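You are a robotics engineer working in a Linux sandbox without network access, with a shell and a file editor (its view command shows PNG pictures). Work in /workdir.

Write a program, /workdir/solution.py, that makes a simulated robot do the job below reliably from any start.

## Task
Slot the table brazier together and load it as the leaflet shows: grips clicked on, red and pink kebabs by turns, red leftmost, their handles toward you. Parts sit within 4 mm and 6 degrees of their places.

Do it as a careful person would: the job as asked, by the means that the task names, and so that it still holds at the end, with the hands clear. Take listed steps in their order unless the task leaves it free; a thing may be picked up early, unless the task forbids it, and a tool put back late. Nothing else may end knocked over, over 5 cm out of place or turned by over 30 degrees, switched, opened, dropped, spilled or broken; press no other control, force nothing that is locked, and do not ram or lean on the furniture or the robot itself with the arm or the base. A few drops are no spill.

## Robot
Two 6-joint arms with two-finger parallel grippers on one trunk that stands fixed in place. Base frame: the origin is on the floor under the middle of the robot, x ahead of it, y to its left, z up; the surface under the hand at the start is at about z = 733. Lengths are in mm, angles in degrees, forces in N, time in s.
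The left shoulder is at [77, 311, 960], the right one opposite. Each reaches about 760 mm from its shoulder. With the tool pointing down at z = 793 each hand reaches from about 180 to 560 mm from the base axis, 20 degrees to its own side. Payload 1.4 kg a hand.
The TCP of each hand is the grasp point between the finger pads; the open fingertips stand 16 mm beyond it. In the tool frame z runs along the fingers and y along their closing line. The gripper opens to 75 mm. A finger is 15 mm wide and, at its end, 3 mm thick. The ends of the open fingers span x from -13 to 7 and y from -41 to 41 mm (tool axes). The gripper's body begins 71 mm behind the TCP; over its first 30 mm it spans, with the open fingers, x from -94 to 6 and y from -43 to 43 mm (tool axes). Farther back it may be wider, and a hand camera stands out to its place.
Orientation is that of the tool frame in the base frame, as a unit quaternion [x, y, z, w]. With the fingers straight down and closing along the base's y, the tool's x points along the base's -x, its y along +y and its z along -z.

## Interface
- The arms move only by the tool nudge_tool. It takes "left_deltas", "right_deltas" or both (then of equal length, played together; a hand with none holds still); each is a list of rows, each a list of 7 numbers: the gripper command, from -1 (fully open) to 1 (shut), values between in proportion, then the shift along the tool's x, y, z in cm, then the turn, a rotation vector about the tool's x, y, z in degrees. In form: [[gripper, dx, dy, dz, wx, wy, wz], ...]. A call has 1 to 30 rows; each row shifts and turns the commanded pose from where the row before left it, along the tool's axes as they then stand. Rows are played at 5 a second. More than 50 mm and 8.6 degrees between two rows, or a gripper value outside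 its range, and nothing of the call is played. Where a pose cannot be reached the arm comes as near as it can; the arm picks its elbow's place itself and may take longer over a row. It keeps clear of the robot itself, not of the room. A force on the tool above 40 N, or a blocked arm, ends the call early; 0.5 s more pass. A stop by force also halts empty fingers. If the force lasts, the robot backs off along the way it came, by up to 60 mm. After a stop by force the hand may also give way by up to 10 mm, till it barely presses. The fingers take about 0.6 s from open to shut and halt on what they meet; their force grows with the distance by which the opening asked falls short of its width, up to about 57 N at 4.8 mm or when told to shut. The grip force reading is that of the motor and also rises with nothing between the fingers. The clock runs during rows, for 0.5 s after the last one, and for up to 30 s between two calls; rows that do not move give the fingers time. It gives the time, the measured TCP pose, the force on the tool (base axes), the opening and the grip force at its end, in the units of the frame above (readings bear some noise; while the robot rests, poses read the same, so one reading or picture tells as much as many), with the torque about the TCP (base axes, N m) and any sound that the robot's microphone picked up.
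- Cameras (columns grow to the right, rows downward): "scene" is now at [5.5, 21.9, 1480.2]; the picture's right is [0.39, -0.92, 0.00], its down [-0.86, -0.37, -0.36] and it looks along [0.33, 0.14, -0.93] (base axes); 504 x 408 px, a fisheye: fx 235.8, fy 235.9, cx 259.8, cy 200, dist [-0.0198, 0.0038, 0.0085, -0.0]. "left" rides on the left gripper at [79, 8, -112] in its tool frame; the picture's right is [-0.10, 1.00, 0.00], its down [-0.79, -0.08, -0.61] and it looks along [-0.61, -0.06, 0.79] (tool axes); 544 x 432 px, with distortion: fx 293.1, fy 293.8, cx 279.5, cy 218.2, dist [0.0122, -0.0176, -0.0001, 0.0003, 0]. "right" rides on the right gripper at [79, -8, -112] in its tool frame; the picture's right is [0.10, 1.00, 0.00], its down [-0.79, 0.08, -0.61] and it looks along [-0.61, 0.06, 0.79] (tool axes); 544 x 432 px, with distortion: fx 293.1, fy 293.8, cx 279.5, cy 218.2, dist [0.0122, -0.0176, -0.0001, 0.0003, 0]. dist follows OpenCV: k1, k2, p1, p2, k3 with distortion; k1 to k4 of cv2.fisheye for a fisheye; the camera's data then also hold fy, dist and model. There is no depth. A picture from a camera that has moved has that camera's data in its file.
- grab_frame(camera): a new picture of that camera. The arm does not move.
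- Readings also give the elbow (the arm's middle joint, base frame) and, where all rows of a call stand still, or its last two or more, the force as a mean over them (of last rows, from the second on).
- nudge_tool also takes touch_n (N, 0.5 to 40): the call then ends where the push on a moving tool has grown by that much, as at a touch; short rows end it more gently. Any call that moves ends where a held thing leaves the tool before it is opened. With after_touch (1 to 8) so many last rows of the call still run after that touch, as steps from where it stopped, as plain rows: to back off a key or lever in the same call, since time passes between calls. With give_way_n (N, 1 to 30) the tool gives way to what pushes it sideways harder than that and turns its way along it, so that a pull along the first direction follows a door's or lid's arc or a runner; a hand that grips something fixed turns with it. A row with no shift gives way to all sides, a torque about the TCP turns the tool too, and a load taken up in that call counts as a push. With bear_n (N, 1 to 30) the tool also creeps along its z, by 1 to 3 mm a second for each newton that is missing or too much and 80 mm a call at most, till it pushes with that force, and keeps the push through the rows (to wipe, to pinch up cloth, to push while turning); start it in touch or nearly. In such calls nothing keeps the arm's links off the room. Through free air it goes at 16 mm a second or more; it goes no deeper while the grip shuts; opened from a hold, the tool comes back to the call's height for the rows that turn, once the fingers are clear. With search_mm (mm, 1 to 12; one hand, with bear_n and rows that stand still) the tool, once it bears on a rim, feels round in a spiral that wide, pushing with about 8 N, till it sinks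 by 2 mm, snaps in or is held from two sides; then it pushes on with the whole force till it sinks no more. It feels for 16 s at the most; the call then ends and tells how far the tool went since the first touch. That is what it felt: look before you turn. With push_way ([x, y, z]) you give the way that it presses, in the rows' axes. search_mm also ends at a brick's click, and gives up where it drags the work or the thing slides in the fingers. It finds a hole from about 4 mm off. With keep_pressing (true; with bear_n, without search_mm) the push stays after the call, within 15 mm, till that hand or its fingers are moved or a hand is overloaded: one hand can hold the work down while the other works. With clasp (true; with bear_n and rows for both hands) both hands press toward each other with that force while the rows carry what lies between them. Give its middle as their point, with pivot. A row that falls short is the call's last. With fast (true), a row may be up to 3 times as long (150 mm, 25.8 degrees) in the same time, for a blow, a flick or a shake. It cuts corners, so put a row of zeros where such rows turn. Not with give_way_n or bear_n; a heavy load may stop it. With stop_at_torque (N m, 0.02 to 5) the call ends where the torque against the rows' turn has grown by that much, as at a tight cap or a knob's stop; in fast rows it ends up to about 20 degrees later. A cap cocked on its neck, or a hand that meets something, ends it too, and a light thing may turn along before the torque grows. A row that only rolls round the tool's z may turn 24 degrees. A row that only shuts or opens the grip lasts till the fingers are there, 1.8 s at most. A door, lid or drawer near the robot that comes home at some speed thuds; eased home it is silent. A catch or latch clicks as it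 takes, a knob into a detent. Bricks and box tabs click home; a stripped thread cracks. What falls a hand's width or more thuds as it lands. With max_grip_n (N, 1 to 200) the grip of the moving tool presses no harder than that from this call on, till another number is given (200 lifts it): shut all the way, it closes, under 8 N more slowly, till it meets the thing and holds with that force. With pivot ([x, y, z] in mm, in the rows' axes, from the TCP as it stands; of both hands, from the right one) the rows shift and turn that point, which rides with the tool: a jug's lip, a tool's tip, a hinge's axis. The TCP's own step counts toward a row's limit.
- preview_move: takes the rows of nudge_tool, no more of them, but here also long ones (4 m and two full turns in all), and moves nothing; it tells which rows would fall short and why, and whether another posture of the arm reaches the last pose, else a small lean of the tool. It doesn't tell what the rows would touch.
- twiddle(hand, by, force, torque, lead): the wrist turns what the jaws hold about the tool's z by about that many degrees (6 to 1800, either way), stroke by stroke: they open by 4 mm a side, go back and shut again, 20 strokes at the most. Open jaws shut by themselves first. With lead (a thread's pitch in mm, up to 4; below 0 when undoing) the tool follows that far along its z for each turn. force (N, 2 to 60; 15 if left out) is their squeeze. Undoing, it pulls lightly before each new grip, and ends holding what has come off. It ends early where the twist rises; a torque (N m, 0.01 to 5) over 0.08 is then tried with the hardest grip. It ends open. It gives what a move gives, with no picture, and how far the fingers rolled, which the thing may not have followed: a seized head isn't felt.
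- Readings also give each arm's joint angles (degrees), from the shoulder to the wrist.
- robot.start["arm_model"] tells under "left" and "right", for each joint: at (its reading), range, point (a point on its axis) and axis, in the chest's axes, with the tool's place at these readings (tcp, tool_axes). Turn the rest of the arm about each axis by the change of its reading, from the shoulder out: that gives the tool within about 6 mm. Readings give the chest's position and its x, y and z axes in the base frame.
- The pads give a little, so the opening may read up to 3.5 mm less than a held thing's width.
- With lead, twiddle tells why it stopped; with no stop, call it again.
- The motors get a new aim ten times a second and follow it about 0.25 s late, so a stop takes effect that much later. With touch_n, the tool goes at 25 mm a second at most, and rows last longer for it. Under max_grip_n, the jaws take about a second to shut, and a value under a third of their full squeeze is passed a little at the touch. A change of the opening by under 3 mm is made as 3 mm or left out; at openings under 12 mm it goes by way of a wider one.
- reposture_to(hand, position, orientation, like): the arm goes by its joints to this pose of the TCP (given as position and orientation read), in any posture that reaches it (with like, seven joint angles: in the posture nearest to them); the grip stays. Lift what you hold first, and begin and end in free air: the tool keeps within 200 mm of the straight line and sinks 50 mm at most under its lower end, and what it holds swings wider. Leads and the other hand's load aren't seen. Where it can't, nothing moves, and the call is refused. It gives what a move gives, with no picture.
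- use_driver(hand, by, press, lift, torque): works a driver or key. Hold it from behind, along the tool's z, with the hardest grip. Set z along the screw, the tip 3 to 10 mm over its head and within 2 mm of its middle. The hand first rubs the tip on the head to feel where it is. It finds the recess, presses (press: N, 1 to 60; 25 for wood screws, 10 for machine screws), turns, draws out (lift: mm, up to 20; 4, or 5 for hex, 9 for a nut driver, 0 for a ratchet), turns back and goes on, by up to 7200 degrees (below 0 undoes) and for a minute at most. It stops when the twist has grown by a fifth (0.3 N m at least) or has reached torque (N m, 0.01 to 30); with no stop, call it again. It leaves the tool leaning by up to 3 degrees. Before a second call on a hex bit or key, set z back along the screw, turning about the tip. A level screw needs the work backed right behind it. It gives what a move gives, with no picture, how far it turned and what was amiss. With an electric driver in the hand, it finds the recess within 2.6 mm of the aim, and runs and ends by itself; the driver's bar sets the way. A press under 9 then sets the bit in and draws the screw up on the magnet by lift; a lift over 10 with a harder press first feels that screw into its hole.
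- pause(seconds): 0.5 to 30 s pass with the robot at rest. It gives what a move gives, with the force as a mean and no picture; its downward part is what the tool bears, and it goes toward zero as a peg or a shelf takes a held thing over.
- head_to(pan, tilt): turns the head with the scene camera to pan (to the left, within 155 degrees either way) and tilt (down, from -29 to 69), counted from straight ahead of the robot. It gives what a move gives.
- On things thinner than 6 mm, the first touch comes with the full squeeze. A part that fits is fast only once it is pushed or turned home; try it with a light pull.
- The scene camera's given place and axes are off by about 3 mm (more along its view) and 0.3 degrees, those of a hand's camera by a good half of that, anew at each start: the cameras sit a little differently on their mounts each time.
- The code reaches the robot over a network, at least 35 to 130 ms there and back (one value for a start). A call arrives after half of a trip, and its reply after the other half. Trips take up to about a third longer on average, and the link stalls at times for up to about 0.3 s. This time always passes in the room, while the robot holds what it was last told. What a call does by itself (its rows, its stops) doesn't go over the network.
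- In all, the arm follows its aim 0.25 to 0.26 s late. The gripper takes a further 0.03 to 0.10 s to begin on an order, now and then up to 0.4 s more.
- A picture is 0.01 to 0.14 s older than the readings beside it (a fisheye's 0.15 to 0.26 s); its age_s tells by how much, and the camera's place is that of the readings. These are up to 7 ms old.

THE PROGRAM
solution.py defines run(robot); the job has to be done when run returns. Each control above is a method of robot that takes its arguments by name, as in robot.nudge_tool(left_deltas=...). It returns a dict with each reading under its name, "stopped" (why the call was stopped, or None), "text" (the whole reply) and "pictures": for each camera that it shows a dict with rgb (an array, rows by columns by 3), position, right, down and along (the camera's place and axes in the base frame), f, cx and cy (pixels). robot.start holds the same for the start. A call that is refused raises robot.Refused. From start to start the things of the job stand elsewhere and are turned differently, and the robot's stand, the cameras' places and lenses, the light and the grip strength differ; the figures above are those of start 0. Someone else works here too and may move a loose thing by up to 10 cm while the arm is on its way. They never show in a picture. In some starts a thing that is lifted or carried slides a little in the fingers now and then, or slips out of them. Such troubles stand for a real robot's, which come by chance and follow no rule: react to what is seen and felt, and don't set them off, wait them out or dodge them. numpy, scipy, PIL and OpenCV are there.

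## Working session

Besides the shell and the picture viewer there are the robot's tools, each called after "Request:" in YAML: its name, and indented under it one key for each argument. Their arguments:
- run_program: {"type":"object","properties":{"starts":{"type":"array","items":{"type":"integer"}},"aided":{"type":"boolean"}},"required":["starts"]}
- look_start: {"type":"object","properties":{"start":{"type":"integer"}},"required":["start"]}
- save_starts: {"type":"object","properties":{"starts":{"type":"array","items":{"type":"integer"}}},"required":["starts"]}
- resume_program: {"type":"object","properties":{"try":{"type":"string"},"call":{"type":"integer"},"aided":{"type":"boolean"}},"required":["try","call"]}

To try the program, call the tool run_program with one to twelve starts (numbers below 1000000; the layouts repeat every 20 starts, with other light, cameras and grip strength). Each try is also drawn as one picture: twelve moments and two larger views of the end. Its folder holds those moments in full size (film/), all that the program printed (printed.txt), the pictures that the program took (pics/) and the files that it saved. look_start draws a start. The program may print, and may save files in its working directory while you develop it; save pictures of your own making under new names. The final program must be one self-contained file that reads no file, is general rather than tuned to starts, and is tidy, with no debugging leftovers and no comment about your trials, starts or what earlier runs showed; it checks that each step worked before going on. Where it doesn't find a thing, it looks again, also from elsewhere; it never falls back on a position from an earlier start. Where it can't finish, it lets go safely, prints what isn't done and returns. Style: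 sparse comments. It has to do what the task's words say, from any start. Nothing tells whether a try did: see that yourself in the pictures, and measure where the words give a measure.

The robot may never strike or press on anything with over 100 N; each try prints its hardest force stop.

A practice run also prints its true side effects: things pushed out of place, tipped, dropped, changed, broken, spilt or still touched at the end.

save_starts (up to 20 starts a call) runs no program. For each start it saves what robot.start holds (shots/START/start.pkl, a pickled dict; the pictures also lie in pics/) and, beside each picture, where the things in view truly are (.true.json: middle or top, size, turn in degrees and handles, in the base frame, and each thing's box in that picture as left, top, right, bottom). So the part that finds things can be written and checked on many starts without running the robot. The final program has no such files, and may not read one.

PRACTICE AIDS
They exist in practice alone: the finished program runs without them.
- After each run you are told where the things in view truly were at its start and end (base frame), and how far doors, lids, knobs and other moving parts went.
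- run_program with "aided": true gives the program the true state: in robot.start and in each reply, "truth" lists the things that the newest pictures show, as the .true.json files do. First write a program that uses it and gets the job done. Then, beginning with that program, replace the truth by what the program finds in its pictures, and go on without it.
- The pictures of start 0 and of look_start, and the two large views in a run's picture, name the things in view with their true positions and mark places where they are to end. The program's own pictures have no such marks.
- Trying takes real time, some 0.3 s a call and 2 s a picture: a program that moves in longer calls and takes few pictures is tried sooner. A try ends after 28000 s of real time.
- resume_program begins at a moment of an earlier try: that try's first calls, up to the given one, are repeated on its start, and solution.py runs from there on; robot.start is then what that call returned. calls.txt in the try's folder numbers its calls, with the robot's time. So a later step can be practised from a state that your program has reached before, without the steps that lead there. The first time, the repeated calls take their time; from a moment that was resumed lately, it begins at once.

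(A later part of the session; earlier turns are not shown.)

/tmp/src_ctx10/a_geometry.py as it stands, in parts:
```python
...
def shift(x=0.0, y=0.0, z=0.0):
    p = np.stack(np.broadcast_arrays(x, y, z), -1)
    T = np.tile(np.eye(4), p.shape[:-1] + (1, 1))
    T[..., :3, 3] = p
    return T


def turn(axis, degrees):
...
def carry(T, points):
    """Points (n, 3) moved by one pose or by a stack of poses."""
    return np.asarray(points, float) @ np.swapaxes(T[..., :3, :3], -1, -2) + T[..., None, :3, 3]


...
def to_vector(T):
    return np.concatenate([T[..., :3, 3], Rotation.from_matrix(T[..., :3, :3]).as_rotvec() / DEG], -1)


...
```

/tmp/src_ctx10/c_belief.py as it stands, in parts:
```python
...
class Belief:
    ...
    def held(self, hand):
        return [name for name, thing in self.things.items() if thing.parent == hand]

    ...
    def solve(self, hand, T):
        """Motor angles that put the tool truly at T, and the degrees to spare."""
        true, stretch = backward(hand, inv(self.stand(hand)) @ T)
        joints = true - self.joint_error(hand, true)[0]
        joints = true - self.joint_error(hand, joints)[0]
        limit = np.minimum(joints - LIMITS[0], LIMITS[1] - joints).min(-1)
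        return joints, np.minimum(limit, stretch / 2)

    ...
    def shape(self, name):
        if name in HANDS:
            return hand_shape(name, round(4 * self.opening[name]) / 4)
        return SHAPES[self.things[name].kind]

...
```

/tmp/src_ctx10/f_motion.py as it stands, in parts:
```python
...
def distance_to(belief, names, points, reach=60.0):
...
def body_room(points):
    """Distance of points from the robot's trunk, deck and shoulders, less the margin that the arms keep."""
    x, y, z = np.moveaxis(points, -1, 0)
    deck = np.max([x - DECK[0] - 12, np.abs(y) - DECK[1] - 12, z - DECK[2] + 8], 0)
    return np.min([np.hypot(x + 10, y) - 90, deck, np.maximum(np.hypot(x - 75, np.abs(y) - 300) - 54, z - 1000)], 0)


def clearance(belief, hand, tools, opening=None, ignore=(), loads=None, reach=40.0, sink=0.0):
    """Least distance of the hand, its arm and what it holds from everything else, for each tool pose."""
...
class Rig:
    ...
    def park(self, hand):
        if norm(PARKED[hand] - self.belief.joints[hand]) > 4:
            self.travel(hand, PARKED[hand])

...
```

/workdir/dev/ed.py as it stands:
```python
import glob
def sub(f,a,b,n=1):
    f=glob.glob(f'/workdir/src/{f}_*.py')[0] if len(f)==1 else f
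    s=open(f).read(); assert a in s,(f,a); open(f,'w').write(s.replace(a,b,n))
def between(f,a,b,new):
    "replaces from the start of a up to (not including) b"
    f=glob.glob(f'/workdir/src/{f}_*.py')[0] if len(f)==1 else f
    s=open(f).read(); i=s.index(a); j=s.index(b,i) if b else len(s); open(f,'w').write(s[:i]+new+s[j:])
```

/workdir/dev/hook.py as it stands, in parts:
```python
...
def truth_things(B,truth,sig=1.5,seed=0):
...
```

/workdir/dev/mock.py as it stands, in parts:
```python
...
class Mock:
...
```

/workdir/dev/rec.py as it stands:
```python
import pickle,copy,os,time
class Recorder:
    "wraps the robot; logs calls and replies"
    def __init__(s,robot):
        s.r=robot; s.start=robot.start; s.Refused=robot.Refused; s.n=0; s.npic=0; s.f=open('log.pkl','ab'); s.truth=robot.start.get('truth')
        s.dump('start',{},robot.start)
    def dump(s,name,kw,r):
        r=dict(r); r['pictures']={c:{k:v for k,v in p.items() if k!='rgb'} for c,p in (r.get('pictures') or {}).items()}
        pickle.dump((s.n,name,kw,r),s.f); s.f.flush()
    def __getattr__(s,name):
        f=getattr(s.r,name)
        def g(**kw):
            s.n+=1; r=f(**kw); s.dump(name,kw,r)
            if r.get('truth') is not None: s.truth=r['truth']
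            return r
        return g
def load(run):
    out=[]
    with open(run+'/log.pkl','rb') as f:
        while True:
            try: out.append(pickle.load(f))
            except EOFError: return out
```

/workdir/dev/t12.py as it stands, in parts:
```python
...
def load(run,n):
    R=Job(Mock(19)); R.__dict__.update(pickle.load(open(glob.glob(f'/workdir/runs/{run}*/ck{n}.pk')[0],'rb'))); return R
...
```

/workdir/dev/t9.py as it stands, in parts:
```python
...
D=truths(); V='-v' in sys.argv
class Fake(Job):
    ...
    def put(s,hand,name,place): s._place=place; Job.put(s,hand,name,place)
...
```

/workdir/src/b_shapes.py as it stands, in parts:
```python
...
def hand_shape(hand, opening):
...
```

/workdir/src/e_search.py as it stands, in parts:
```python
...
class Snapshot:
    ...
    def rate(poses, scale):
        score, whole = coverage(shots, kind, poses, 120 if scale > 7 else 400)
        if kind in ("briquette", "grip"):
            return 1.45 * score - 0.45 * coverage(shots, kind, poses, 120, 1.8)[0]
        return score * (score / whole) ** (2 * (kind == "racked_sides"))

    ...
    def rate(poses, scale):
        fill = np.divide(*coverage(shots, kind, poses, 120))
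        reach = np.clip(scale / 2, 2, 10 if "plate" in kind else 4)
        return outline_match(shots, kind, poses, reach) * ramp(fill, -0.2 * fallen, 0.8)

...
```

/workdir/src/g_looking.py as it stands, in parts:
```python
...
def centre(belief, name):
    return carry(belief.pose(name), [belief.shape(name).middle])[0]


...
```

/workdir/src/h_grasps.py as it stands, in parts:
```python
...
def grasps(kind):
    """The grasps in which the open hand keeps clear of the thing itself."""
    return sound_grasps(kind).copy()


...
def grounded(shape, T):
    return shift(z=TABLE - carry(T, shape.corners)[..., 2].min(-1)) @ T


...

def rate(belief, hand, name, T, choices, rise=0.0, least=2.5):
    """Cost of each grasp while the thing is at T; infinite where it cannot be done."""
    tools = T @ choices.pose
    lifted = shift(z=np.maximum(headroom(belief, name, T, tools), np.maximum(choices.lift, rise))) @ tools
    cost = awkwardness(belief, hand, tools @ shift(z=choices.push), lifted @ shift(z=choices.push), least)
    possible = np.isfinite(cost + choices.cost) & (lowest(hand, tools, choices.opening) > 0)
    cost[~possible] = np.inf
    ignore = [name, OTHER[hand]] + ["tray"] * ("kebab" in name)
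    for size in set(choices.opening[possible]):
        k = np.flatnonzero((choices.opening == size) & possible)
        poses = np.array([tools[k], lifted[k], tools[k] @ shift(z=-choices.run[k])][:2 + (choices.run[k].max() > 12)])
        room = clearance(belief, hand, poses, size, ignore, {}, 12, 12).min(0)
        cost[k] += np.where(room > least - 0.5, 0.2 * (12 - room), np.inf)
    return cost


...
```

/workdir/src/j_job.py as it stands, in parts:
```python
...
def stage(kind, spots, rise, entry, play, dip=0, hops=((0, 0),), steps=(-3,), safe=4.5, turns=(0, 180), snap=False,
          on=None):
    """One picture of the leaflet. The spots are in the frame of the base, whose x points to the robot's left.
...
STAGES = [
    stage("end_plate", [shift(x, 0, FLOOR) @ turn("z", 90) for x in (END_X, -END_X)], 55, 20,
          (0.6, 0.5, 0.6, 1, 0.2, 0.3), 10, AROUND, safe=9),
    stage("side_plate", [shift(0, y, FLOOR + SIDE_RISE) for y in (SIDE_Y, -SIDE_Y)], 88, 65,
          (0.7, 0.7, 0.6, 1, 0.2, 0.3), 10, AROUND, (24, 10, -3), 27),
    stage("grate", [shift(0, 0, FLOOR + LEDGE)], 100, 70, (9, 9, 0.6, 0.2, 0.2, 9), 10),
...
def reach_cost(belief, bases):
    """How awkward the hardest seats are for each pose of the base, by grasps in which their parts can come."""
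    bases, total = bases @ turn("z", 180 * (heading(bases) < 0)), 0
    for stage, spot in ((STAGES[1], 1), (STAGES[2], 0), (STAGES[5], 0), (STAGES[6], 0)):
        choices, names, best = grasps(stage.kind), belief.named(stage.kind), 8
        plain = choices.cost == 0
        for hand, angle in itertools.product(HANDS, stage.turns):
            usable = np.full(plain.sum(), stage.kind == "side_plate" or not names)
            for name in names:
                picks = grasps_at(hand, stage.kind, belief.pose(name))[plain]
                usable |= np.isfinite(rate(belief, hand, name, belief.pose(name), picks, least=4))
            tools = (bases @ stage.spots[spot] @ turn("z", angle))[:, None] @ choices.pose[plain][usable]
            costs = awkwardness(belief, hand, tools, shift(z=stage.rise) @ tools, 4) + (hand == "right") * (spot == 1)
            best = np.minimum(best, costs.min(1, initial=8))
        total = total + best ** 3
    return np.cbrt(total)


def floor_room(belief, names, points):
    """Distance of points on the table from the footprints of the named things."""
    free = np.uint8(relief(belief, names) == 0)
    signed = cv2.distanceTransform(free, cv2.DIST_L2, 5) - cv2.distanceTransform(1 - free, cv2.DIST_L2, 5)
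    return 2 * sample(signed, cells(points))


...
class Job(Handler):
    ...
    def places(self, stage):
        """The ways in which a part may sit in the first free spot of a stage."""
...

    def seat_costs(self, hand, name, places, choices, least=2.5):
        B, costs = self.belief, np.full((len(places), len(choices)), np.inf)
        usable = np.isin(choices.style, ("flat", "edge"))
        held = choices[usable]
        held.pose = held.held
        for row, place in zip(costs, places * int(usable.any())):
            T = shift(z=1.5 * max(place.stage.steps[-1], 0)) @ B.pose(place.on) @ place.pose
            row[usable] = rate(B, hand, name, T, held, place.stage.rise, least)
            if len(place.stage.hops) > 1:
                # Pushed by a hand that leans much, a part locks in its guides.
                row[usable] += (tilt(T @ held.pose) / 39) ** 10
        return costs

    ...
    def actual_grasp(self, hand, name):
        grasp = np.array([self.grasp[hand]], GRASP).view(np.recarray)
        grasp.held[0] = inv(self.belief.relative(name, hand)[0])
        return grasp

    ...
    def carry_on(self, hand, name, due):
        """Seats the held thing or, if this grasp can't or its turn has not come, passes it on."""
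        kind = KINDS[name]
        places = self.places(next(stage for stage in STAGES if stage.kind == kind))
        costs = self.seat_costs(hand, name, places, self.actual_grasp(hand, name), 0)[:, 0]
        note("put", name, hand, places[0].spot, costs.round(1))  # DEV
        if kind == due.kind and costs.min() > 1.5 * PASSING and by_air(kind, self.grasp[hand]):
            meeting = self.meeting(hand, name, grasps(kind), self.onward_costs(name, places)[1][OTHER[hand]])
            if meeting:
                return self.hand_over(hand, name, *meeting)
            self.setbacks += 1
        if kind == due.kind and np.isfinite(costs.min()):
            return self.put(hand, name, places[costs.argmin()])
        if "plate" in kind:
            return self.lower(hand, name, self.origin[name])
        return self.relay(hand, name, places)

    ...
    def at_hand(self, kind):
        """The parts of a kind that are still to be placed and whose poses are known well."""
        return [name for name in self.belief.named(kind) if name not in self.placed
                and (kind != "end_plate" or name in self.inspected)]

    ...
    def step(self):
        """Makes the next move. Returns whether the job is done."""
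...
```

```bash
cd /workdir; cat src/e_search.py
```

```text
from d_vision import *  # DEV


# ---------------------------------------------------------------- search

BRASS, BARS = ANY, ANY + 1
PALETTE = np.vstack([COLOURS[:ANY] @ METRIC, (-0.25, -0.1, 0.03)])
DECK = np.array([152.0, 412.0, 895.0])
GROUNDS = dict(tray=[WHITE], leaflet=[WHITE, DARK, BARS, BRASS], rack=[BRASS], side_plate=[DARK, BARS, BRASS, BROWN, WHITE],
               **dict.fromkeys(("base", "grate", "end_plate", "briquette"), [DARK, BARS, BRASS]))
TILTS = dict(grip=(0, 90), end_plate=(0, 92, 99), side_plate=(0, 90))
FLIPS = dict(end_plate=95, side_plate=75)
RAISED = dict(red_kebab=5, pink_kebab=5, base=4, racked_sides=RACK_FLOOR)


def slab(xs, ys, zs, colour):
    return np.array(list(itertools.product(xs, ys, zs)), float), colour


OUTLINES = {kind: [solid for solid in shape.solids if solid[1] != ANY] for kind, shape in SHAPES.items()}
OUTLINES.update(leaflet=OUTLINES["leaflet"][:1], grate=[slab((-114, 114), (-59, 59), (0, 4), BARS)],
                side_plate=[slab((-140, 140), (-1.5, 1.5), (0, 72), BRASS)],
                racked_sides=[slab((-140, 140), (y - 1.5, y + 1.5), (0, 72), BRASS) for y in (0, RACK_PITCH)])


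def square(size):
    return np.ones((size, size), np.uint8)


def ramp(value, low, high):
    return np.clip((value - low) / (high - low), 0, 1)


def table_spots(front, height):
    return np.column_stack(grid(np.arange(front, 840, 5.0), np.arange(-550, 590, 5.0), height))


def paint(mask, view, points):
    uv = view.project(points[points[:, 2] > 15])
    if len(uv) > 2:
        cv2.fillConvexPoly(mask, cv2.convexHull(np.clip(uv, -2000, 2000).round().astype(np.int32)), 1)


def silhouette(belief, view, camera, names, grow):
    mask = np.zeros(view.size[::-1], np.uint8)
    for name in names:
        T, s = inv(camera) @ belief.pose(name), belief.shape(name)
        for _, skin in s.hulls[:s.body if name == view.camera else None]:
            paint(mask, view, carry(T, skin))
    return cv2.dilate(mask, square(2 * grow + 1))


class Snapshot:
    """A picture sorted by colour, with the place that it was taken from."""

    def __init__(self, belief, view):
        self.view, self.pose, self.joints = view, belief.pose(view.key), dict(belief.joints)
        self.hidden = self.mask(belief, HANDS, 4)
        self.paint(self.hidden, np.column_stack(grid((0, DECK[0]), np.linspace(-DECK[1], DECK[1], 9), DECK[2])))
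        for hand in set(HANDS) - {view.camera}:
            for ball, radius in zip(arm_spheres(hand, belief.pose(hand)), ARM_RADII):
                self.paint(self.hidden, ball + np.vstack([np.eye(3), -np.eye(3)]) * radius * 1.2)
        features = view.features - self.wood(self.hidden | self.mask(belief, belief.things))
        light = features[..., 0].copy()
        features[..., 0] = np.clip(light, -0.7, 0.2)
        miss = norm((features[..., None, :] - PALETTE) / (0.2, 0.3, 0.2)) ** 2
        odds = np.exp((miss.min(-1, keepdims=True) - miss) / 2)
        like = list(np.moveaxis(odds / odds.sum(-1, keepdims=True), -1, 0))
        like[DARK] = np.maximum(like[DARK] + like[WHITE] * ramp(light, -0.05, -0.25), ramp(light, -0.45, -0.6) / 2)
        reach = 2 * int(view.focal[0] * 14 / (self.pose[2, 3] - TABLE)) + 1
        like[WHITE] = cv2.morphologyEx(like[WHITE], cv2.MORPH_CLOSE, square(reach + 4))
        _, hue, saturation = np.moveaxis(cv2.blur(features, (3, 3)), -1, 0)
        like[BRASS] = ramp(light, -0.05, -0.18) * ramp(hue, 0.16, 0.04) * ramp(np.abs(saturation), 0.4, 0.25)
        like[BRASS] -= cv2.morphologyEx(like[BRASS], cv2.MORPH_OPEN, square(4 * reach))
        stripes = cv2.blur(np.abs(light - cv2.blur(light, (reach // 2 | 1,) * 2)), (reach, reach))
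        like.append(ramp(stripes, 0.05, 0.15) * (cv2.blur(light, (reach, reach)) < -0.3))
        self.like, self.smooth = np.dstack(like).astype(np.float32), cv2.GaussianBlur(view.features, (0, 0), 0.8)

    def wood(self, covered):
        """The colour of the bare table, as it varies over the picture."""
        features, table = self.view.features, np.zeros_like(covered)
        for y in range(-520, 560, 120):
            self.paint(table, np.column_stack(grid(np.linspace(220, 800, 6), (y, y + 120), TABLE)))
        bare = table > covered
        ground = features[bare] if bare.sum() > 100 else features.reshape(-1, 3)
        wood = np.median(ground[ground[:, 2] >= np.median(ground[:, 2])], 0)
        size = int(self.view.focal[0] * 170 / (self.pose[2, 3] - TABLE))
        for scale in (4 * size, size, size, size):
            weight = (bare * np.exp(-norm((features - wood - (0.08, 0, 0)) / (0.25, 0.2, 0.2)) ** 2) + 1e-4)[..., None]
            sums = np.dstack([weight * np.where(weight > 1e-3, features, wood), weight]).astype(np.float32)
            sums = cv2.blur(cv2.blur(sums, (scale, scale)), (scale, scale))
            wood = sums[..., :3] / sums[..., 3:]
        return wood

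    def lookup(self, image, points, outside=0, channel=slice(None)):
        local = carry(inv(self.pose).astype(points.dtype), points)
        uv = np.clip(self.view.project(local) + 1.5, 0, self.view.size + 1).astype(int)
        return np.pad(image, ((1, 1), (1, 1), (0, 0)), constant_values=outside)[uv[..., 1], uv[..., 0], channel]

    def paint(self, mask, points):
        paint(mask, self.view, carry(inv(self.pose), points))

    def mask(self, belief, names, grow=1):
        return silhouette(belief, self.view, self.pose, names, grow)

    def evidence(self, belief, backdrops=()):
        """For each pixel and colour: 1 where it shows, -1 where it doesn't, 0 where known things leave it open."""
        out = 2 * self.like - 1
        for name in set(belief.things) - set(backdrops):
            kind, colours = belief.things[name].kind, range(BARS + 1)
            covered = self.mask(belief, [name], 2 if kind in GROUNDS else 1) > 0
            out[covered] = np.maximum(out[covered], 0) * ~np.isin(colours, GROUNDS.get(kind, colours))
        out[self.hidden > 0] = 0
        return out


@functools.lru_cache
def faces(kind, count):
    """Points spread evenly over a thing's faces, with the outward area and the colour that each stands for."""
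    triangles = [(points[simplex], plane[:3], colour) for points, colour in OUTLINES[kind]
                 for convex in [ConvexHull(points)] for simplex, plane in zip(convex.simplices, convex.equations)]
    corners, normals, colours = map(np.array, zip(*triangles))
    areas = np.cumsum(norm(np.cross(corners[:, 1] - corners[:, 0], corners[:, 2] - corners[:, 0])) / 2)
    k = np.searchsorted(areas, (np.arange(count) + 0.5) / count * areas[-1])
    shares = np.diff(np.sort(np.outer(np.arange(count), (0.7549, 0.5698)) % 1), prepend=0, append=1)
    return np.einsum("ni,nij->nj", shares, corners[k]), normals[k] * areas[-1] / count, colours[k]


def coverage(shots, kind, poses, count, size=1.0):
    """Area of the thing that lies on its colours less the area that does not, and the whole area, over all views."""
    points, areas, colours = faces(kind, count)
    middle = points.mean(0)
    X = carry(poses, middle + size * (points - middle)).astype(np.float32)
    score = whole = 0
    for shot, evidence in shots:
        facing = np.maximum(unit(carry(inv(poses), shot.pose[None, :3, 3])[:, 0] - middle) @ areas.T, 0) * size ** 2
        score, whole = score + (facing * shot.lookup(evidence, X, channel=colours)).sum(1), whole + facing.sum(1)
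    return score, whole


def outline_match(shots, kind, poses, reach):
    """Length of the thing's outline that lies on edges of the pictures, with the thing's colour inside."""
    s, total = SHAPES[kind].samples.astype(np.float32), 0
    s, poses = s[::len(s) // 150 + 1], poses.astype(np.float32)
    for shot, evidence in shots:
        rays = unit(carry(inv(poses), shot.pose[None, :3, 3])[:, 0] - SHAPES[kind].middle).astype(np.float32)
        a, b = rays @ s[:, 6:9].T, rays @ s[:, 9:12].T
        k, i = np.nonzero((a > 0) != (b > 0))
        out = np.abs(b[k, i, None]) * s[i, 6:9] + np.abs(a[k, i, None]) * s[i, 9:12]
        inner, outer = (np.einsum("nij,nj->ni", poses[k, :3, :3], s[i, :3] + side * unit(out)) + poses[k, :3, 3]
                        for side in (-reach, reach))
        step = np.tanh(norm(shot.lookup(shot.smooth, outer) - shot.lookup(shot.smooth, inner)) / 0.3)
        own = shot.lookup(evidence, inner, channel=s[i, 15].astype(int)) > 0
        total = total + np.bincount(k, step * own * s[i, 14] * norm(np.cross(rays[k], s[i, 3:6])), len(poses))
    return total


def outline(kind):
    """The corners of a thing's coloured parts, and their middle."""
    corners = np.vstack([points for points, _ in OUTLINES[kind]])
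    return corners, (corners.min(0) + corners.max(0)) / 2


def scatter(belief, shots, kind, turns, rng, near=None):
    """Poses with the given turns and any heading: around a point, else where the pictures show the thing's colour."""
    middle = outline(kind)[1]
    spots = table_spots(belief.front, TABLE + RAISED.get(kind, 0) + middle[2])
    if near is None:
        shown = sum(shot.lookup(evidence, spots, channel=OUTLINES[kind][-1][1]) for shot, evidence in shots)
        odds = np.maximum(shown.astype(float), 0) ** 2 + 1e-6
    else:
        odds = np.exp(-(norm((spots - near)[:, :2]) / 110) ** 2) + 1e-9
    spots = spots[rng.choice(len(spots), len(turns), p=odds / odds.sum())]
    return shift(*spots.T) @ turn("z", rng.uniform(0, 360, len(turns))) @ turns @ shift(*-middle)


def anneal(belief, kind, poses, rest, rate, rng, free):
    """Improves poses by ever finer random steps. Returns the best ones that differ."""
    corners, middle = outline(kind)
    radius, freedom = norm(corners - middle).max(), np.array([1, 1, free, free, free, 1])
    box = np.array(list(itertools.product(*zip(corners.min(0), corners.max(0)))))
    for scale in (20, 14, 10, 7, 5, 3.5, 2.5, 1.5, 1):
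        poses = rest(poses)
        x, y, _ = carry(poses, [middle])[:, 0].T
        score = rate(poses, scale) * (x > belief.front) * (np.abs(y - 20) < 570)
        order, marks, best = np.argsort(-score), carry(poses, box), []
        while len(order) and len(best) < (1 + 3 * free) * (30 if scale > 7 else 10):
            best.append(order[0])
            order = order[norm(marks[order] - marks[order[0]]).max(1) > 20]
        if scale == 1:
            return poses[[k for k in best if score[k] >= 0.6 * score[best[0]]] or best[:1]]
        seeds = poses[np.repeat(best, 12 + 150 // np.arange(2, len(best) + 2))]
        if kind in FLIPS and scale > 3:
            seeds[::4] = seeds[::4] @ shift(z=FLIPS[kind]) @ turn("y", 180)
        steps = rng.normal(size=(len(seeds), 6)) * freedom * np.repeat((scale, 1.3 * scale / radius / DEG), 3)
        pivots = shift(*carry(seeds, [middle])[:, 0].T)
        steps = pivots @ from_vector(steps * rng.uniform(0.2, 1, (len(seeds), 1))) @ inv(pivots)
        poses = np.vstack([poses[best], steps @ seeds])


def propose(belief, shot, kind, rng):
    """Poses on the table in which a thing best explains the picture, each with the share of it that shows."""
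    shots = [(shot, shot.evidence(belief))]

    def rest(poses):
        return shift(z=TABLE + RAISED.get(kind, 0) - carry(poses, outline(kind)[0])[..., 2].min(1)) @ poses

    def rate(poses, scale):
        score, whole = coverage(shots, kind, poses, 120 if scale > 7 else 400)
        if kind in ("briquette", "grip"):
            return 1.45 * score - 0.45 * coverage(shots, kind, poses, 120, 1.8)[0]
        return score * (score / whole) ** (2 * (kind == "racked_sides"))

    poses = scatter(belief, shots, kind, turn("x", rng.choice(TILTS.get(kind, [0]), 3000)), rng)
    poses = anneal(belief, kind, poses, rest, rate, rng, False)
    return [(T, fill) for T, fill in zip(poses, np.divide(*coverage(shots, kind, poses, 400))) if fill > 0.1]


def cells(points):
    return points[..., :2] / 2 + (0, 400)


def relief(belief, names):
    """A map of the heights of the named things over the table."""
    heights = np.zeros((800, 500), np.float32)
    solids = [carry(belief.pose(name), corners) for name in names for corners, _ in belief.shape(name).solids]
    for corners in sorted(solids, key=lambda corners: corners[:, 2].max()):
        pixels = cv2.convexHull(cells(corners).round().astype(np.int32))
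        cv2.fillConvexPoly(heights, pixels, max(corners[:, 2].max() - TABLE, 0.1))
    return heights


def fallen_evidence(belief, shot):
    """The evidence for a thing that may lie in the brazier or on the rack."""
    evidence = shot.evidence(belief, ("base", "grate", "rack"))
    # Within the dark brazier, a thing shows by its smooth faces and by edges that are not the brazier's own.
    for name in belief.named("base", "side_plate", "end_plate"):
        evidence[cv2.morphologyEx(shot.mask(belief, [name], 0), cv2.MORPH_GRADIENT, square(9)) > 0, DARK] = 0
    grain = cv2.erode(cv2.blur(np.hypot(*np.gradient(shot.smooth[..., 0])), (5, 5)), square(7))
    evidence[..., DARK] -= 1.3 * np.maximum(evidence[..., DARK], 0) * ramp(grain, 0.02, 0.036)
    # Bare metal mirrors the room, so it may have any colour but that of the known things.
    evidence[..., BRASS] = (shot.hidden | shot.mask(belief, set(belief.things) - {"base", "rack"}, 3)) == 0
    return evidence


def propose_leaning(belief, snapshots, kind, rng, near=None):
    """Poses of any slant in which a thing's outline fits the pictures. It is low over the table or, if it has
    fallen near a point, lies on whatever is there."""
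    fallen, count = near is not None, 16000
    shots = [(shot, fallen_evidence(belief, shot) if fallen else shot.evidence(belief, ["leaflet"]))
             for shot in snapshots]
    heights = relief(belief, set(belief.things) - {"leaflet"} if fallen else ())
    points = SHAPES[kind].skin if fallen else outline(kind)[0]

    def rest(poses):
        X = carry(poses, points[::len(points) // 200 + 1])
        low = (X[..., 2] - TABLE - np.maximum(sample(heights, cells(X)) - 5, 0)).min(1)
        lift = low if len(poses) < count else rng.normal(0, 15, count)
        return shift(z=np.clip(lift, 0, 8 if fallen else 30) - low) @ poses

    def rate(poses, scale):
        fill = np.divide(*coverage(shots, kind, poses, 120))
        reach = np.clip(scale / 2, 2, 10 if "plate" in kind else 4)
        return outline_match(shots, kind, poses, reach) * ramp(fill, -0.2 * fallen, 0.8)

    roll, pitch = rng.normal(0, rng.choice((0, 8, 25), (2, count)))
    turns = turn("y", pitch * fallen) @ turn("x", rng.choice(TILTS.get(kind, [0]), count) + roll)
    poses = anneal(belief, kind, scatter(belief, shots, kind, turns, rng, near), rest, rate, rng, True)
    # A briquette is the same on each of its six faces; how a kebab is rolled hardly shows.
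    roll = np.arctan2(poses[:, 2, 1], poses[:, 2, 2]) / DEG
    return poses @ turn("x", wrap(roll, 60) - roll if kind == "briquette" else -roll * ("kebab" in kind))


def is_gone(belief, shot, name):
    """Whether the picture speaks against the thing's believed place more than for it."""
    shots = [(shot, shot.evidence(belief, [name]))]
    score, whole = coverage(shots, belief.things[name].kind, belief.pose(name)[None], 400)
    FILLS.append(f"{name}:{score[0] / whole[0]:.2f}")  # DEV
    return score[0] < -0.1 * whole[0]
FILLS=[]  # DEV


def enter(belief, name, kind, T, far=5.0, leaning=False):
    """Puts a thing into the belief at a pose that is good to about `far`."""
    belief.put(name, kind, T, [0.01] * 6)
    angle = far / SHAPES[kind].radius / DEG
    sigma = [far, far, far, angle, angle, angle] if leaning else [far, far, 0.5, 0.3, 0.3, angle]
    belief.loosen(name, sigma, shift(*carry(T, [SHAPES[kind].middle])[0]))


def lay(belief, name, kind, T):
    """Enters a thing found on the table, or the rack with its two side plates. Returns the names to check."""
    if kind != "racked_sides":
        enter(belief, name, kind, T)
        return [name]
    if heading(T) > 0:
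        T = T @ shift(0, RACK_PITCH) @ turn("z", 180)
    enter(belief, "rack", "rack", shift(z=-RACK_FLOOR) @ T, 14)
    names = ["side_plate1", "side_plate2"]
    for k, name in enumerate(names):
        belief.put(name, "side_plate", shift(0, k * RACK_PITCH, RACK_FLOOR), [3, 0.7, 0.5, 1, 0.2, 0.4], "rack")
        belief.attach(name, None)
    return names


def adopt_best(belief, trials):
    """Makes the belief the one with the best score. Returns that score."""
    score, best = max(trials, key=lambda trial: trial[0], default=(0.0, belief))
    vars(belief).update(vars(best))
    return score


def adopt(belief, view, name, kind, candidates):
    """Enters a thing at the candidate pose whose edges agree best with the picture. Returns whether any did."""
    trials = []
    for T, fill in candidates:
        trial = copy.deepcopy(belief)
        score = fill + fit(trial, view, lay(trial, name, kind, T), 0.45).quality
        trials += [(score, trial)] * int(score > 0.85)
        if score > 1.4:
            break
    return adopt_best(belief, trials) > 0


def spot(belief, shot, name, kind, rng):
    return adopt(belief, shot.view, name, kind, propose(belief, shot, kind, rng)[:4])


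def recall(belief, shots, name):
    """Fits a thing in earlier pictures of the hands' cameras. Returns the share of its edges that agree."""
    now, fits = belief.joints, []
    for shot in [shot for shot in shots[::-1] if shot.view.camera in HANDS] * 2:
        belief.joints = shot.joints
        fits.append(fit(belief, shot.view, [name], 0.5))
    belief.joints, fits = now, fits[len(fits) // 2:]
    return sum(f.quality * f.seen for f in fits) / (sum(f.seen for f in fits) + 10)


def place_leaning(belief, shots, name, kind, rng, near=None, likely=()):
    """Enters a thing at the likely or proposed pose whose edges agree best with the pictures. Returns how well."""
    belief.things.pop(name, None)
    trials = []
    for T in [*likely, *propose_leaning(belief, shots, kind, rng, near)[:4]]:
        trial = copy.deepcopy(belief)
        enter(trial, name, kind, T, 5, True)
        trials.append((recall(trial, shots, name), trial))
        TRIALS.append((trial.pose(name), trials[-1][0]))  # DEV
        if trials[-1][0] > (0.55 if near is None else 0.75):
            break
    return adopt_best(belief, trials)
TRIALS=[]  # DEV


def place_end_plates(belief, shots, names, rng):
    """Enters the end plates, each in turn with the other one known. Returns how well each agrees."""
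    agreement = dict.fromkeys(names, 0.0)
    for name in names * len(names):
        if agreement[name] < 0.55:
            agreement[name] = place_leaning(belief, shots, name, "end_plate", rng)
    return agreement


def pocket_side(belief, shot, name):
    """Above 0 if a grip's pocket, or the seams round it, show on the side where it is believed to be, else below."""
    T = inv(shot.pose) @ belief.pose(name)
    _, front, top = unit(inv(T)[:3, 3] - (0, 0, 13))

    def patch(xs, ys, zs):
        points = np.stack(np.meshgrid(xs, ys, zs, indexing="ij"), -1).squeeze()
        return sample(shot.view.log, shot.view.project(carry(T, points))).mean(-1).T

    def seams(face):
        return np.ptp(face[:15, 13:26].mean(0)) + np.ptp(face[:15, -26:-13].mean(0)) + np.ptp(face[23:34].mean(1))

    face = patch(np.arange(-25, 25.1, 0.5), 6.1 * np.sign(front), np.arange(2, 24.1, 0.5))
    end = patch(np.arange(-11, 11.1), np.arange(-5, 5.1, 0.5), 13 + 12.6 * np.sign(top)).mean(1)
    mouth = ramp(min(end[:7].max(), end[-7:].max()) - end[5:-5].min(), 0.3, 1)
    return ramp(abs(front), 0.3, 0.7) * (seams(face) - seams(face[::-1])) - top * mouth


def settle_grip(belief, shots, name):
    """Enters a grip standing or lying, whichever the pictures bear out. Returns whether they leave no doubt."""
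    T, trials = belief.pose(name), []
    low = carry(T, SHAPES["grip"].corners)[:, 2].min()
    standing = shift(*carry(T, [(0, 0, 13)])[0, :2], low if low > TABLE + 3 else TABLE) @ turn("z", heading(T))
    for rest in (standing, standing @ shift(0, 13, 6.1) @ turn("x", 90)):
        trial = copy.deepcopy(belief)
        enter(trial, name, "grip", rest, 6)
        agreement = recall(trial, shots, name)
        pocket = np.mean([pocket_side(trial, shot, name) for shot in shots])
        trials.append(SimpleNamespace(pose=trial.pose(name), score=agreement + min(abs(pocket), 0.5) / 3, pocket=pocket))
    best = max(trials, key=lambda trial: trial.score)
    GRIPS[:] = [(round(t.score, 2), round(t.pocket, 2)) for t in trials]  # DEV
    if best.score < 0.5 or abs(trials[0].score - trials[1].score) < 0.12 or best is trials[1] and abs(best.pocket) < 0.2:
        return False
    enter(belief, name, "grip", best.pose @ shift(z=26) @ turn("y", 180) if best.pocket < -0.2 else best.pose, 1.5)
    return True
GRIPS=[]  # DEV
```

```bash
cd /workdir/dev; cat t12.py | head -30; grep -n "def restore" -A16 hook.py; grep -n "def checkpoint" -A10 hook.py; cat t51.py | head -30
```

```text
from mock import *
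from j_job import *
def load(run,n):
    R=Job(Mock(19)); R.__dict__.update(pickle.load(open(glob.glob(f'/workdir/runs/{run}*/ck{n}.pk')[0],'rb'))); return R
import glob
def why(B,h,name,T,G,rise=0,top=8):
    tools=T@G.pose; lifted=shift(z=np.maximum(headroom(B,name,T,tools),np.maximum(G.lift,rise)))@tools
    c=awkwardness(B,h,tools,lifted)+G.cost
    for k in np.argsort(c)[:top]:
        if np.isfinite(c[k]):
            pts=carry(np.array([tools[k],lifted[k]]),hand_shape(h,G.opening[k]).skin)
            d={n:distance_to(B,[n],pts).min().round(1) for n in B.things if n!=name}
            print(h,k,c[k].round(1),G.pose[k][:3,3],G.pose[k][:3,2],'low',lowest(h,tools[k:k+1],G.opening[k:k+1]),{n:float(v) for n,v in d.items() if v<9},clearance(B,h,np.array([tools[k],lifted[k]]),G.opening[k],(name,OTHER[h]),{},12,12))
if __name__=='__main__':
    R=load('021',205); B=R.belief; name='briquette1'
    for h in HANDS:
        why(B,h,name,B.pose(name),grasps_at(h,'briquette',B.pose(name)),top=3)
        for p in R.places(STAGES[3]): why(B,h,name,B.pose('base')@p.pose,grasps('briquette'),90,4)
46:def restore(R,run,n):
47-    R.__dict__.update(pickle.load(open(f'/workdir/runs/{run}/ck{n}.pk','rb'))); R.robot.n=n; R.take(R.robot.start)
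48-    for p in R.placed.values(): p.__dict__.setdefault('on','base')
49-def state(R,h):
50-    r=R.reply; return f"lag{R.lag(h)} F{np.array(r[h+'_wrist_force'])} w{r[h+'_grip_width']} gf{r[h+'_gripper_force']} {r['stopped'] or ''}"
51-def snap(B,name):
52-    T=B.pose(name); p=T[:3,3]
53-    W=shift(p[0],p[1],0)@turn('z',heading(T))@turn('x',99.0); W[2,3]+=TABLE-carry(W,B.shape(name).corners)[:,2].min()
54-    B.put(name,'end_plate',W,[.2]*6); B.loosen(name,[1.5,1.5,0,0,0,1],shift(*carry(W,[(0,0,62)])[0]))
55-def upgrade(R):
56-    B=R.belief
57-    if not hasattr(B,'pressing'): B.pressing=dict.fromkeys(HANDS,0.0)
58-def tr(R,key):
59-    return [(t['centre'],t['yaw'],t['tilt']) for t in R.robot.truth if key in t['name']]
60-
61-def err(B,n,tr):
62-    k=B.things[n].kind; T=B.pose(n); c=carry(T,[SHAPES[k].middle])[0]
43:def checkpoint(R,tag=''):
44-    d={k:v for k,v in R.__dict__.items() if k not in('robot','_view','_before','reply','view','shots')}
45-    pickle.dump(d,open(f'ck{R.robot.n}.pk','wb')); log(f'CHECKPOINT {R.robot.n} {tag} t={time.time()-T0:.0f}')
46-def restore(R,run,n):
47-    R.__dict__.update(pickle.load(open(f'/workdir/runs/{run}/ck{n}.pk','rb'))); R.robot.n=n; R.take(R.robot.start)
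48-    for p in R.placed.values(): p.__dict__.setdefault('on','base')
49-def state(R,h):
50-    r=R.reply; return f"lag{R.lag(h)} F{np.array(r[h+'_wrist_force'])} w{r[h+'_grip_width']} gf{r[h+'_gripper_force']} {r['stopped'] or ''}"
51-def snap(B,name):
52-    T=B.pose(name); p=T[:3,3]
53-    W=shift(p[0],p[1],0)@turn('z',heading(T))@turn('x',99.0); W[2,3]+=TABLE-carry(W,B.shape(name).corners)[:,2].min()
from falls import *
C=cases()
for i in map(int,sys.argv[1:]):
    run,ns,name,near,_=C[i]; kind=name.rstrip('123'); shots=[]
    for n in ns:
        B,v=view_of(run,n); shots.append(Snapshot(B,v))
    tr=truth(C[i],B); t=time.time(); TRIALS.clear()
    a=place_leaning(B,shots,name,kind,np.random.default_rng(int(os.environ.get('SEED',0))),near)
    m=carry(B.pose(name),[SHAPES[kind].middle])[0]
    print(i,short(name),len(ns),tr and (tr['centre'],tr['yaw'],tr['tilt']),'BAD' if tr and norm(m-tr['centre'])>13 else 'ok',*[f"{carry(T,[SHAPES[kind].middle])[0].round()} {heading(T):.0f} z{T[2,2]:.1f} {a:.2f}" for T,a in TRIALS],f'{time.time()-t:.0f}s',sep='|')
```

```bash
cd /workdir/dev; cat > t53.py <<'EOF'
from t12 import *
R=load('046_start50',495); B=R.belief; name='pink_kebab3'; h='right'
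P=R.places(STAGES[6]); p=P[0]
print('base',to_vector(B.pose('base')))
G=grasps('pink_kebab'); c=R.seat_costs(h,name,P,G)[0]
for k in np.argsort(c+G.cost)[:8]: print(k,to_vector(G.pose[k]).round(1),c[k].round(1),G.cost[k])
g=R.actual_grasp(h,name); T=B.pose('base')@p.pose
for pose in (g.pose[0],g.held[0]):
    tools=(T@pose)[None]; lifted=shift(z=45)@tools
    print(to_vector(pose).round(1),B.solve(h,tools),B.solve(h,lifted),body_room(carry(tools,[(86,0,-119)])))
    pts=carry(tools,hand_shape(h,32).skin)
    print({n:float(distance_to(B,[n],pts).min().round(1)) for n in B.things if n!=name and distance_to(B,[n],pts).min()<9},clearance(B,h,np.array([tools[0],lifted[0]]),32,(name,'left','tray'),{},12,12))
EOF
python3 t53.py
```

```text
base [463.4  88.1 732.4   0.   -0.   93.3]
64 [-48.4   0.    6.7   0.  132.    0. ] 3.5 1.7
153 [-45.1   1.6   9.   -2.9 155.5 -13.6] 2.7 2.5
152 [-46.3   1.5   8.4  -3.7 147.5 -12.9] 2.9 2.5
195 [-50.6   0.   11.5   0.  140.    0. ] 3.1 5.5
194 [-52.1   0.   10.    0.  132.    0. ] 3.3 5.5
0 [-23.7   0.    3.3   0.  132.    0. ] inf 0.0
2 [-22.6   0.    4.2   0.  148.    0. ] inf 0.0
1 [-23.2   0.    3.8   0.  140.    0. ] inf 0.0
[-48.4   0.    6.7   0.  132.    0. ] (array([[ 47.8,  26.2,  22.8,   0.7, -31. ,  36. ]]), array([57.])) (array([[ 47.7,  21.2,  18.3,  10.1, -31. ,  35.9]]), array([57.])) [[110.8]]
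{'side_plate1': 3.200000047683716, 'red_kebab1': 2.9000000953674316, 'grip1': 3.4000000953674316, 'end_plate2': 6.300000190734863} [2.6 6.7]
[-53.3  -0.1   5.3  -0.3 130.3   0.5] (array([[ 48.6,  25.3,  25.6,  -2.9, -32.1,  35.6]]), array([55.9])) (array([[ 48.5,  20. ,  21.3,   6.7, -32. ,  35.6]]), array([56.])) [[105.6]]
{'side_plate1': 0.20000000298023224, 'red_kebab1': 4.599999904632568, 'grip1': 7.800000190734863, 'end_plate2': 5.0} [-0.9  8. ]
```

```bash
cd /workdir/dev; python3 - <<'EOF'
from ed import *
sub('h','''def rate(belief, hand, name, T, choices, rise=0.0, least=2.5):''','''def rate(belief, hand, name, T, choices, rise=0.0, least=2.5, tightest=2.0):''')
sub('h','room > least - 0.5','room > tightest')
sub('j','picks, least=4))','picks, 0, 4, 3.5))')
sub('j','def seat_costs(self, hand, name, places, choices, least=2.5):','def seat_costs(self, hand, name, places, choices, **limits):')
sub('j','held, place.stage.rise, least)','held, place.stage.rise, **limits)')
sub('j','self.actual_grasp(hand, name), 0)[:, 0]','self.actual_grasp(hand, name), least=0, tightest=-3)[:, 0]')
EOF
cat > t54.py <<'EOF'
# mock: whole job with one part dropped in an odd pose when it is first due
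import sys; A=sys.argv[1:]; sys.argv[1:]=[a for a in A if a=='-v']
from t9 import *
mode=A[0]
for s in [int(a) for a in A[1:] if a[0]!='-']:
    R=Fake(Mock(s)); B=R.belief; truth_things(B,D[s]); R.pics=0; R.story=''; t=time.time(); R.calibrated=set(HANDS); R.inspected=set(B.things)
    rng=np.random.default_rng(s); done=False
    try:
        for k in HANDS: R.park(k)
        for k in range(70):
            due=next(filter(R.places,STAGES),None)
            if not done and due and due.kind==dict(up='grip',flat='side_plate',rack='side_plate')[mode] and not any(map(B.held,HANDS)):
                done=True; n=R.at_hand(due.kind)[0]; sh=B.shape(n)
                for _ in range(500):
                    x,y,a=rng.uniform((280,-200,0),(520,400,360))
                    T=grounded(sh,shift(x,y)@turn('z',a)@turn('x',180 if mode=='up' else 90))
                    if mode=='rack':
                        T=shift(z=22)@grounded(sh,shift(*centre(B,'rack')[:2])@turn('z',a)@turn('x',90)@shift(z=-37))
                        for m in R.at_hand('side_plate')[1:]: R.placed[m]=p=R.places(due)[0]; B.put(m,'side_plate',p.pose,[.2]*6,'base')
                        break
                    if floor_room(B,set(B.things)-{n},carry(T,sh.skin)).min()>5: break
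                B.put(n,due.kind,T,[.2]*6); R.story+=f'[{x:.0f},{y:.0f},{a:.0f}]'
            if done and (not due or STAGES.index(due)>[st.kind for st in STAGES].index(KINDS[n])): break
            if R.step(): break
        else: R.story+='LOOP'
    except Exception as e:
        R.story+=f' !!{e!r}'
    print(s,R.story,f'{time.time()-t:.0f}s',flush=True)
EOF
(OMP_NUM_THREADS=1 timeout 500 python3 t54.py up 0 2 6 10 14 19 > /tmp/a.txt 2>&1 &  (OMP_NUM_THREADS=1 timeout 250 python3 t54.py flat 0 2 6 10 14 19;OMP_NUM_THREADS=1 timeout 250 python3 t54.py rack 0 2 6 10 14 19) > /tmp/b.txt 2>&1; wait); cat /tmp/a.txt /tmp/b.txt | cut -c1-200
```

```text
0 L_L0 LR1 L0 L1 L0 L0 L1 [284,288,329]RL0 LR1  12s
2 L0 LR1 L0 L1 L0 L0 R1 [302,160,262]RL0 R1  10s
6 L0 LR1 L0 L1 L0 L0 L1 [282,387,298]RL0 LR1  12s
10 L_L0 L1 L0 L1 L0 L0 L1 [316,108,49]RL0 RL1  11s
14 L_L0 L1 L0 L1 L0 L0 L1 [417,248,23]RL0 LR1  13s
19 R_L_L0 LR1 L0 L1 L0 L0 R1 [381,356,99]RL0 LR1  21s
0 L_L0 LR1 [502,259,140]L0  !!Setback('no way to take a side_plate to its place') 11s
2 L0 LR1 [467,181,274]L0  !!Setback('no way to take a side_plate to its place') 9s
6 L0 LR1 [377,-48,137]L0  !!Setback('no way to take a side_plate to its place') 8s
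10 L_L0 L1 [391,-107,148]L0  !!Setback('no way to take a side_plate to its place') 10s
14 L_L0 L1 [372,221,123]L0  !!Setback('no way to take a side_plate to its place') 10s
19 R_L_L0 LR1 [342,182,211]L0  !!Setback('no way to take a side_plate to its place') 14s
0 L_L0 LR1 [433,-38,15] !!Setback('no way to take a side_plate to its place') 4s
2 L0 LR1 [343,-21,293]LRL1  6s
6 L0 LR1 [409,6,133]LRL1  6s
10 L_L0 L1 [509,-75,298]LRL1  6s
14 L_L0 L1 [479,17,253]LRL1  8s
19 R_L_L0 LR1 [381,356,99]LRL1  13s
```

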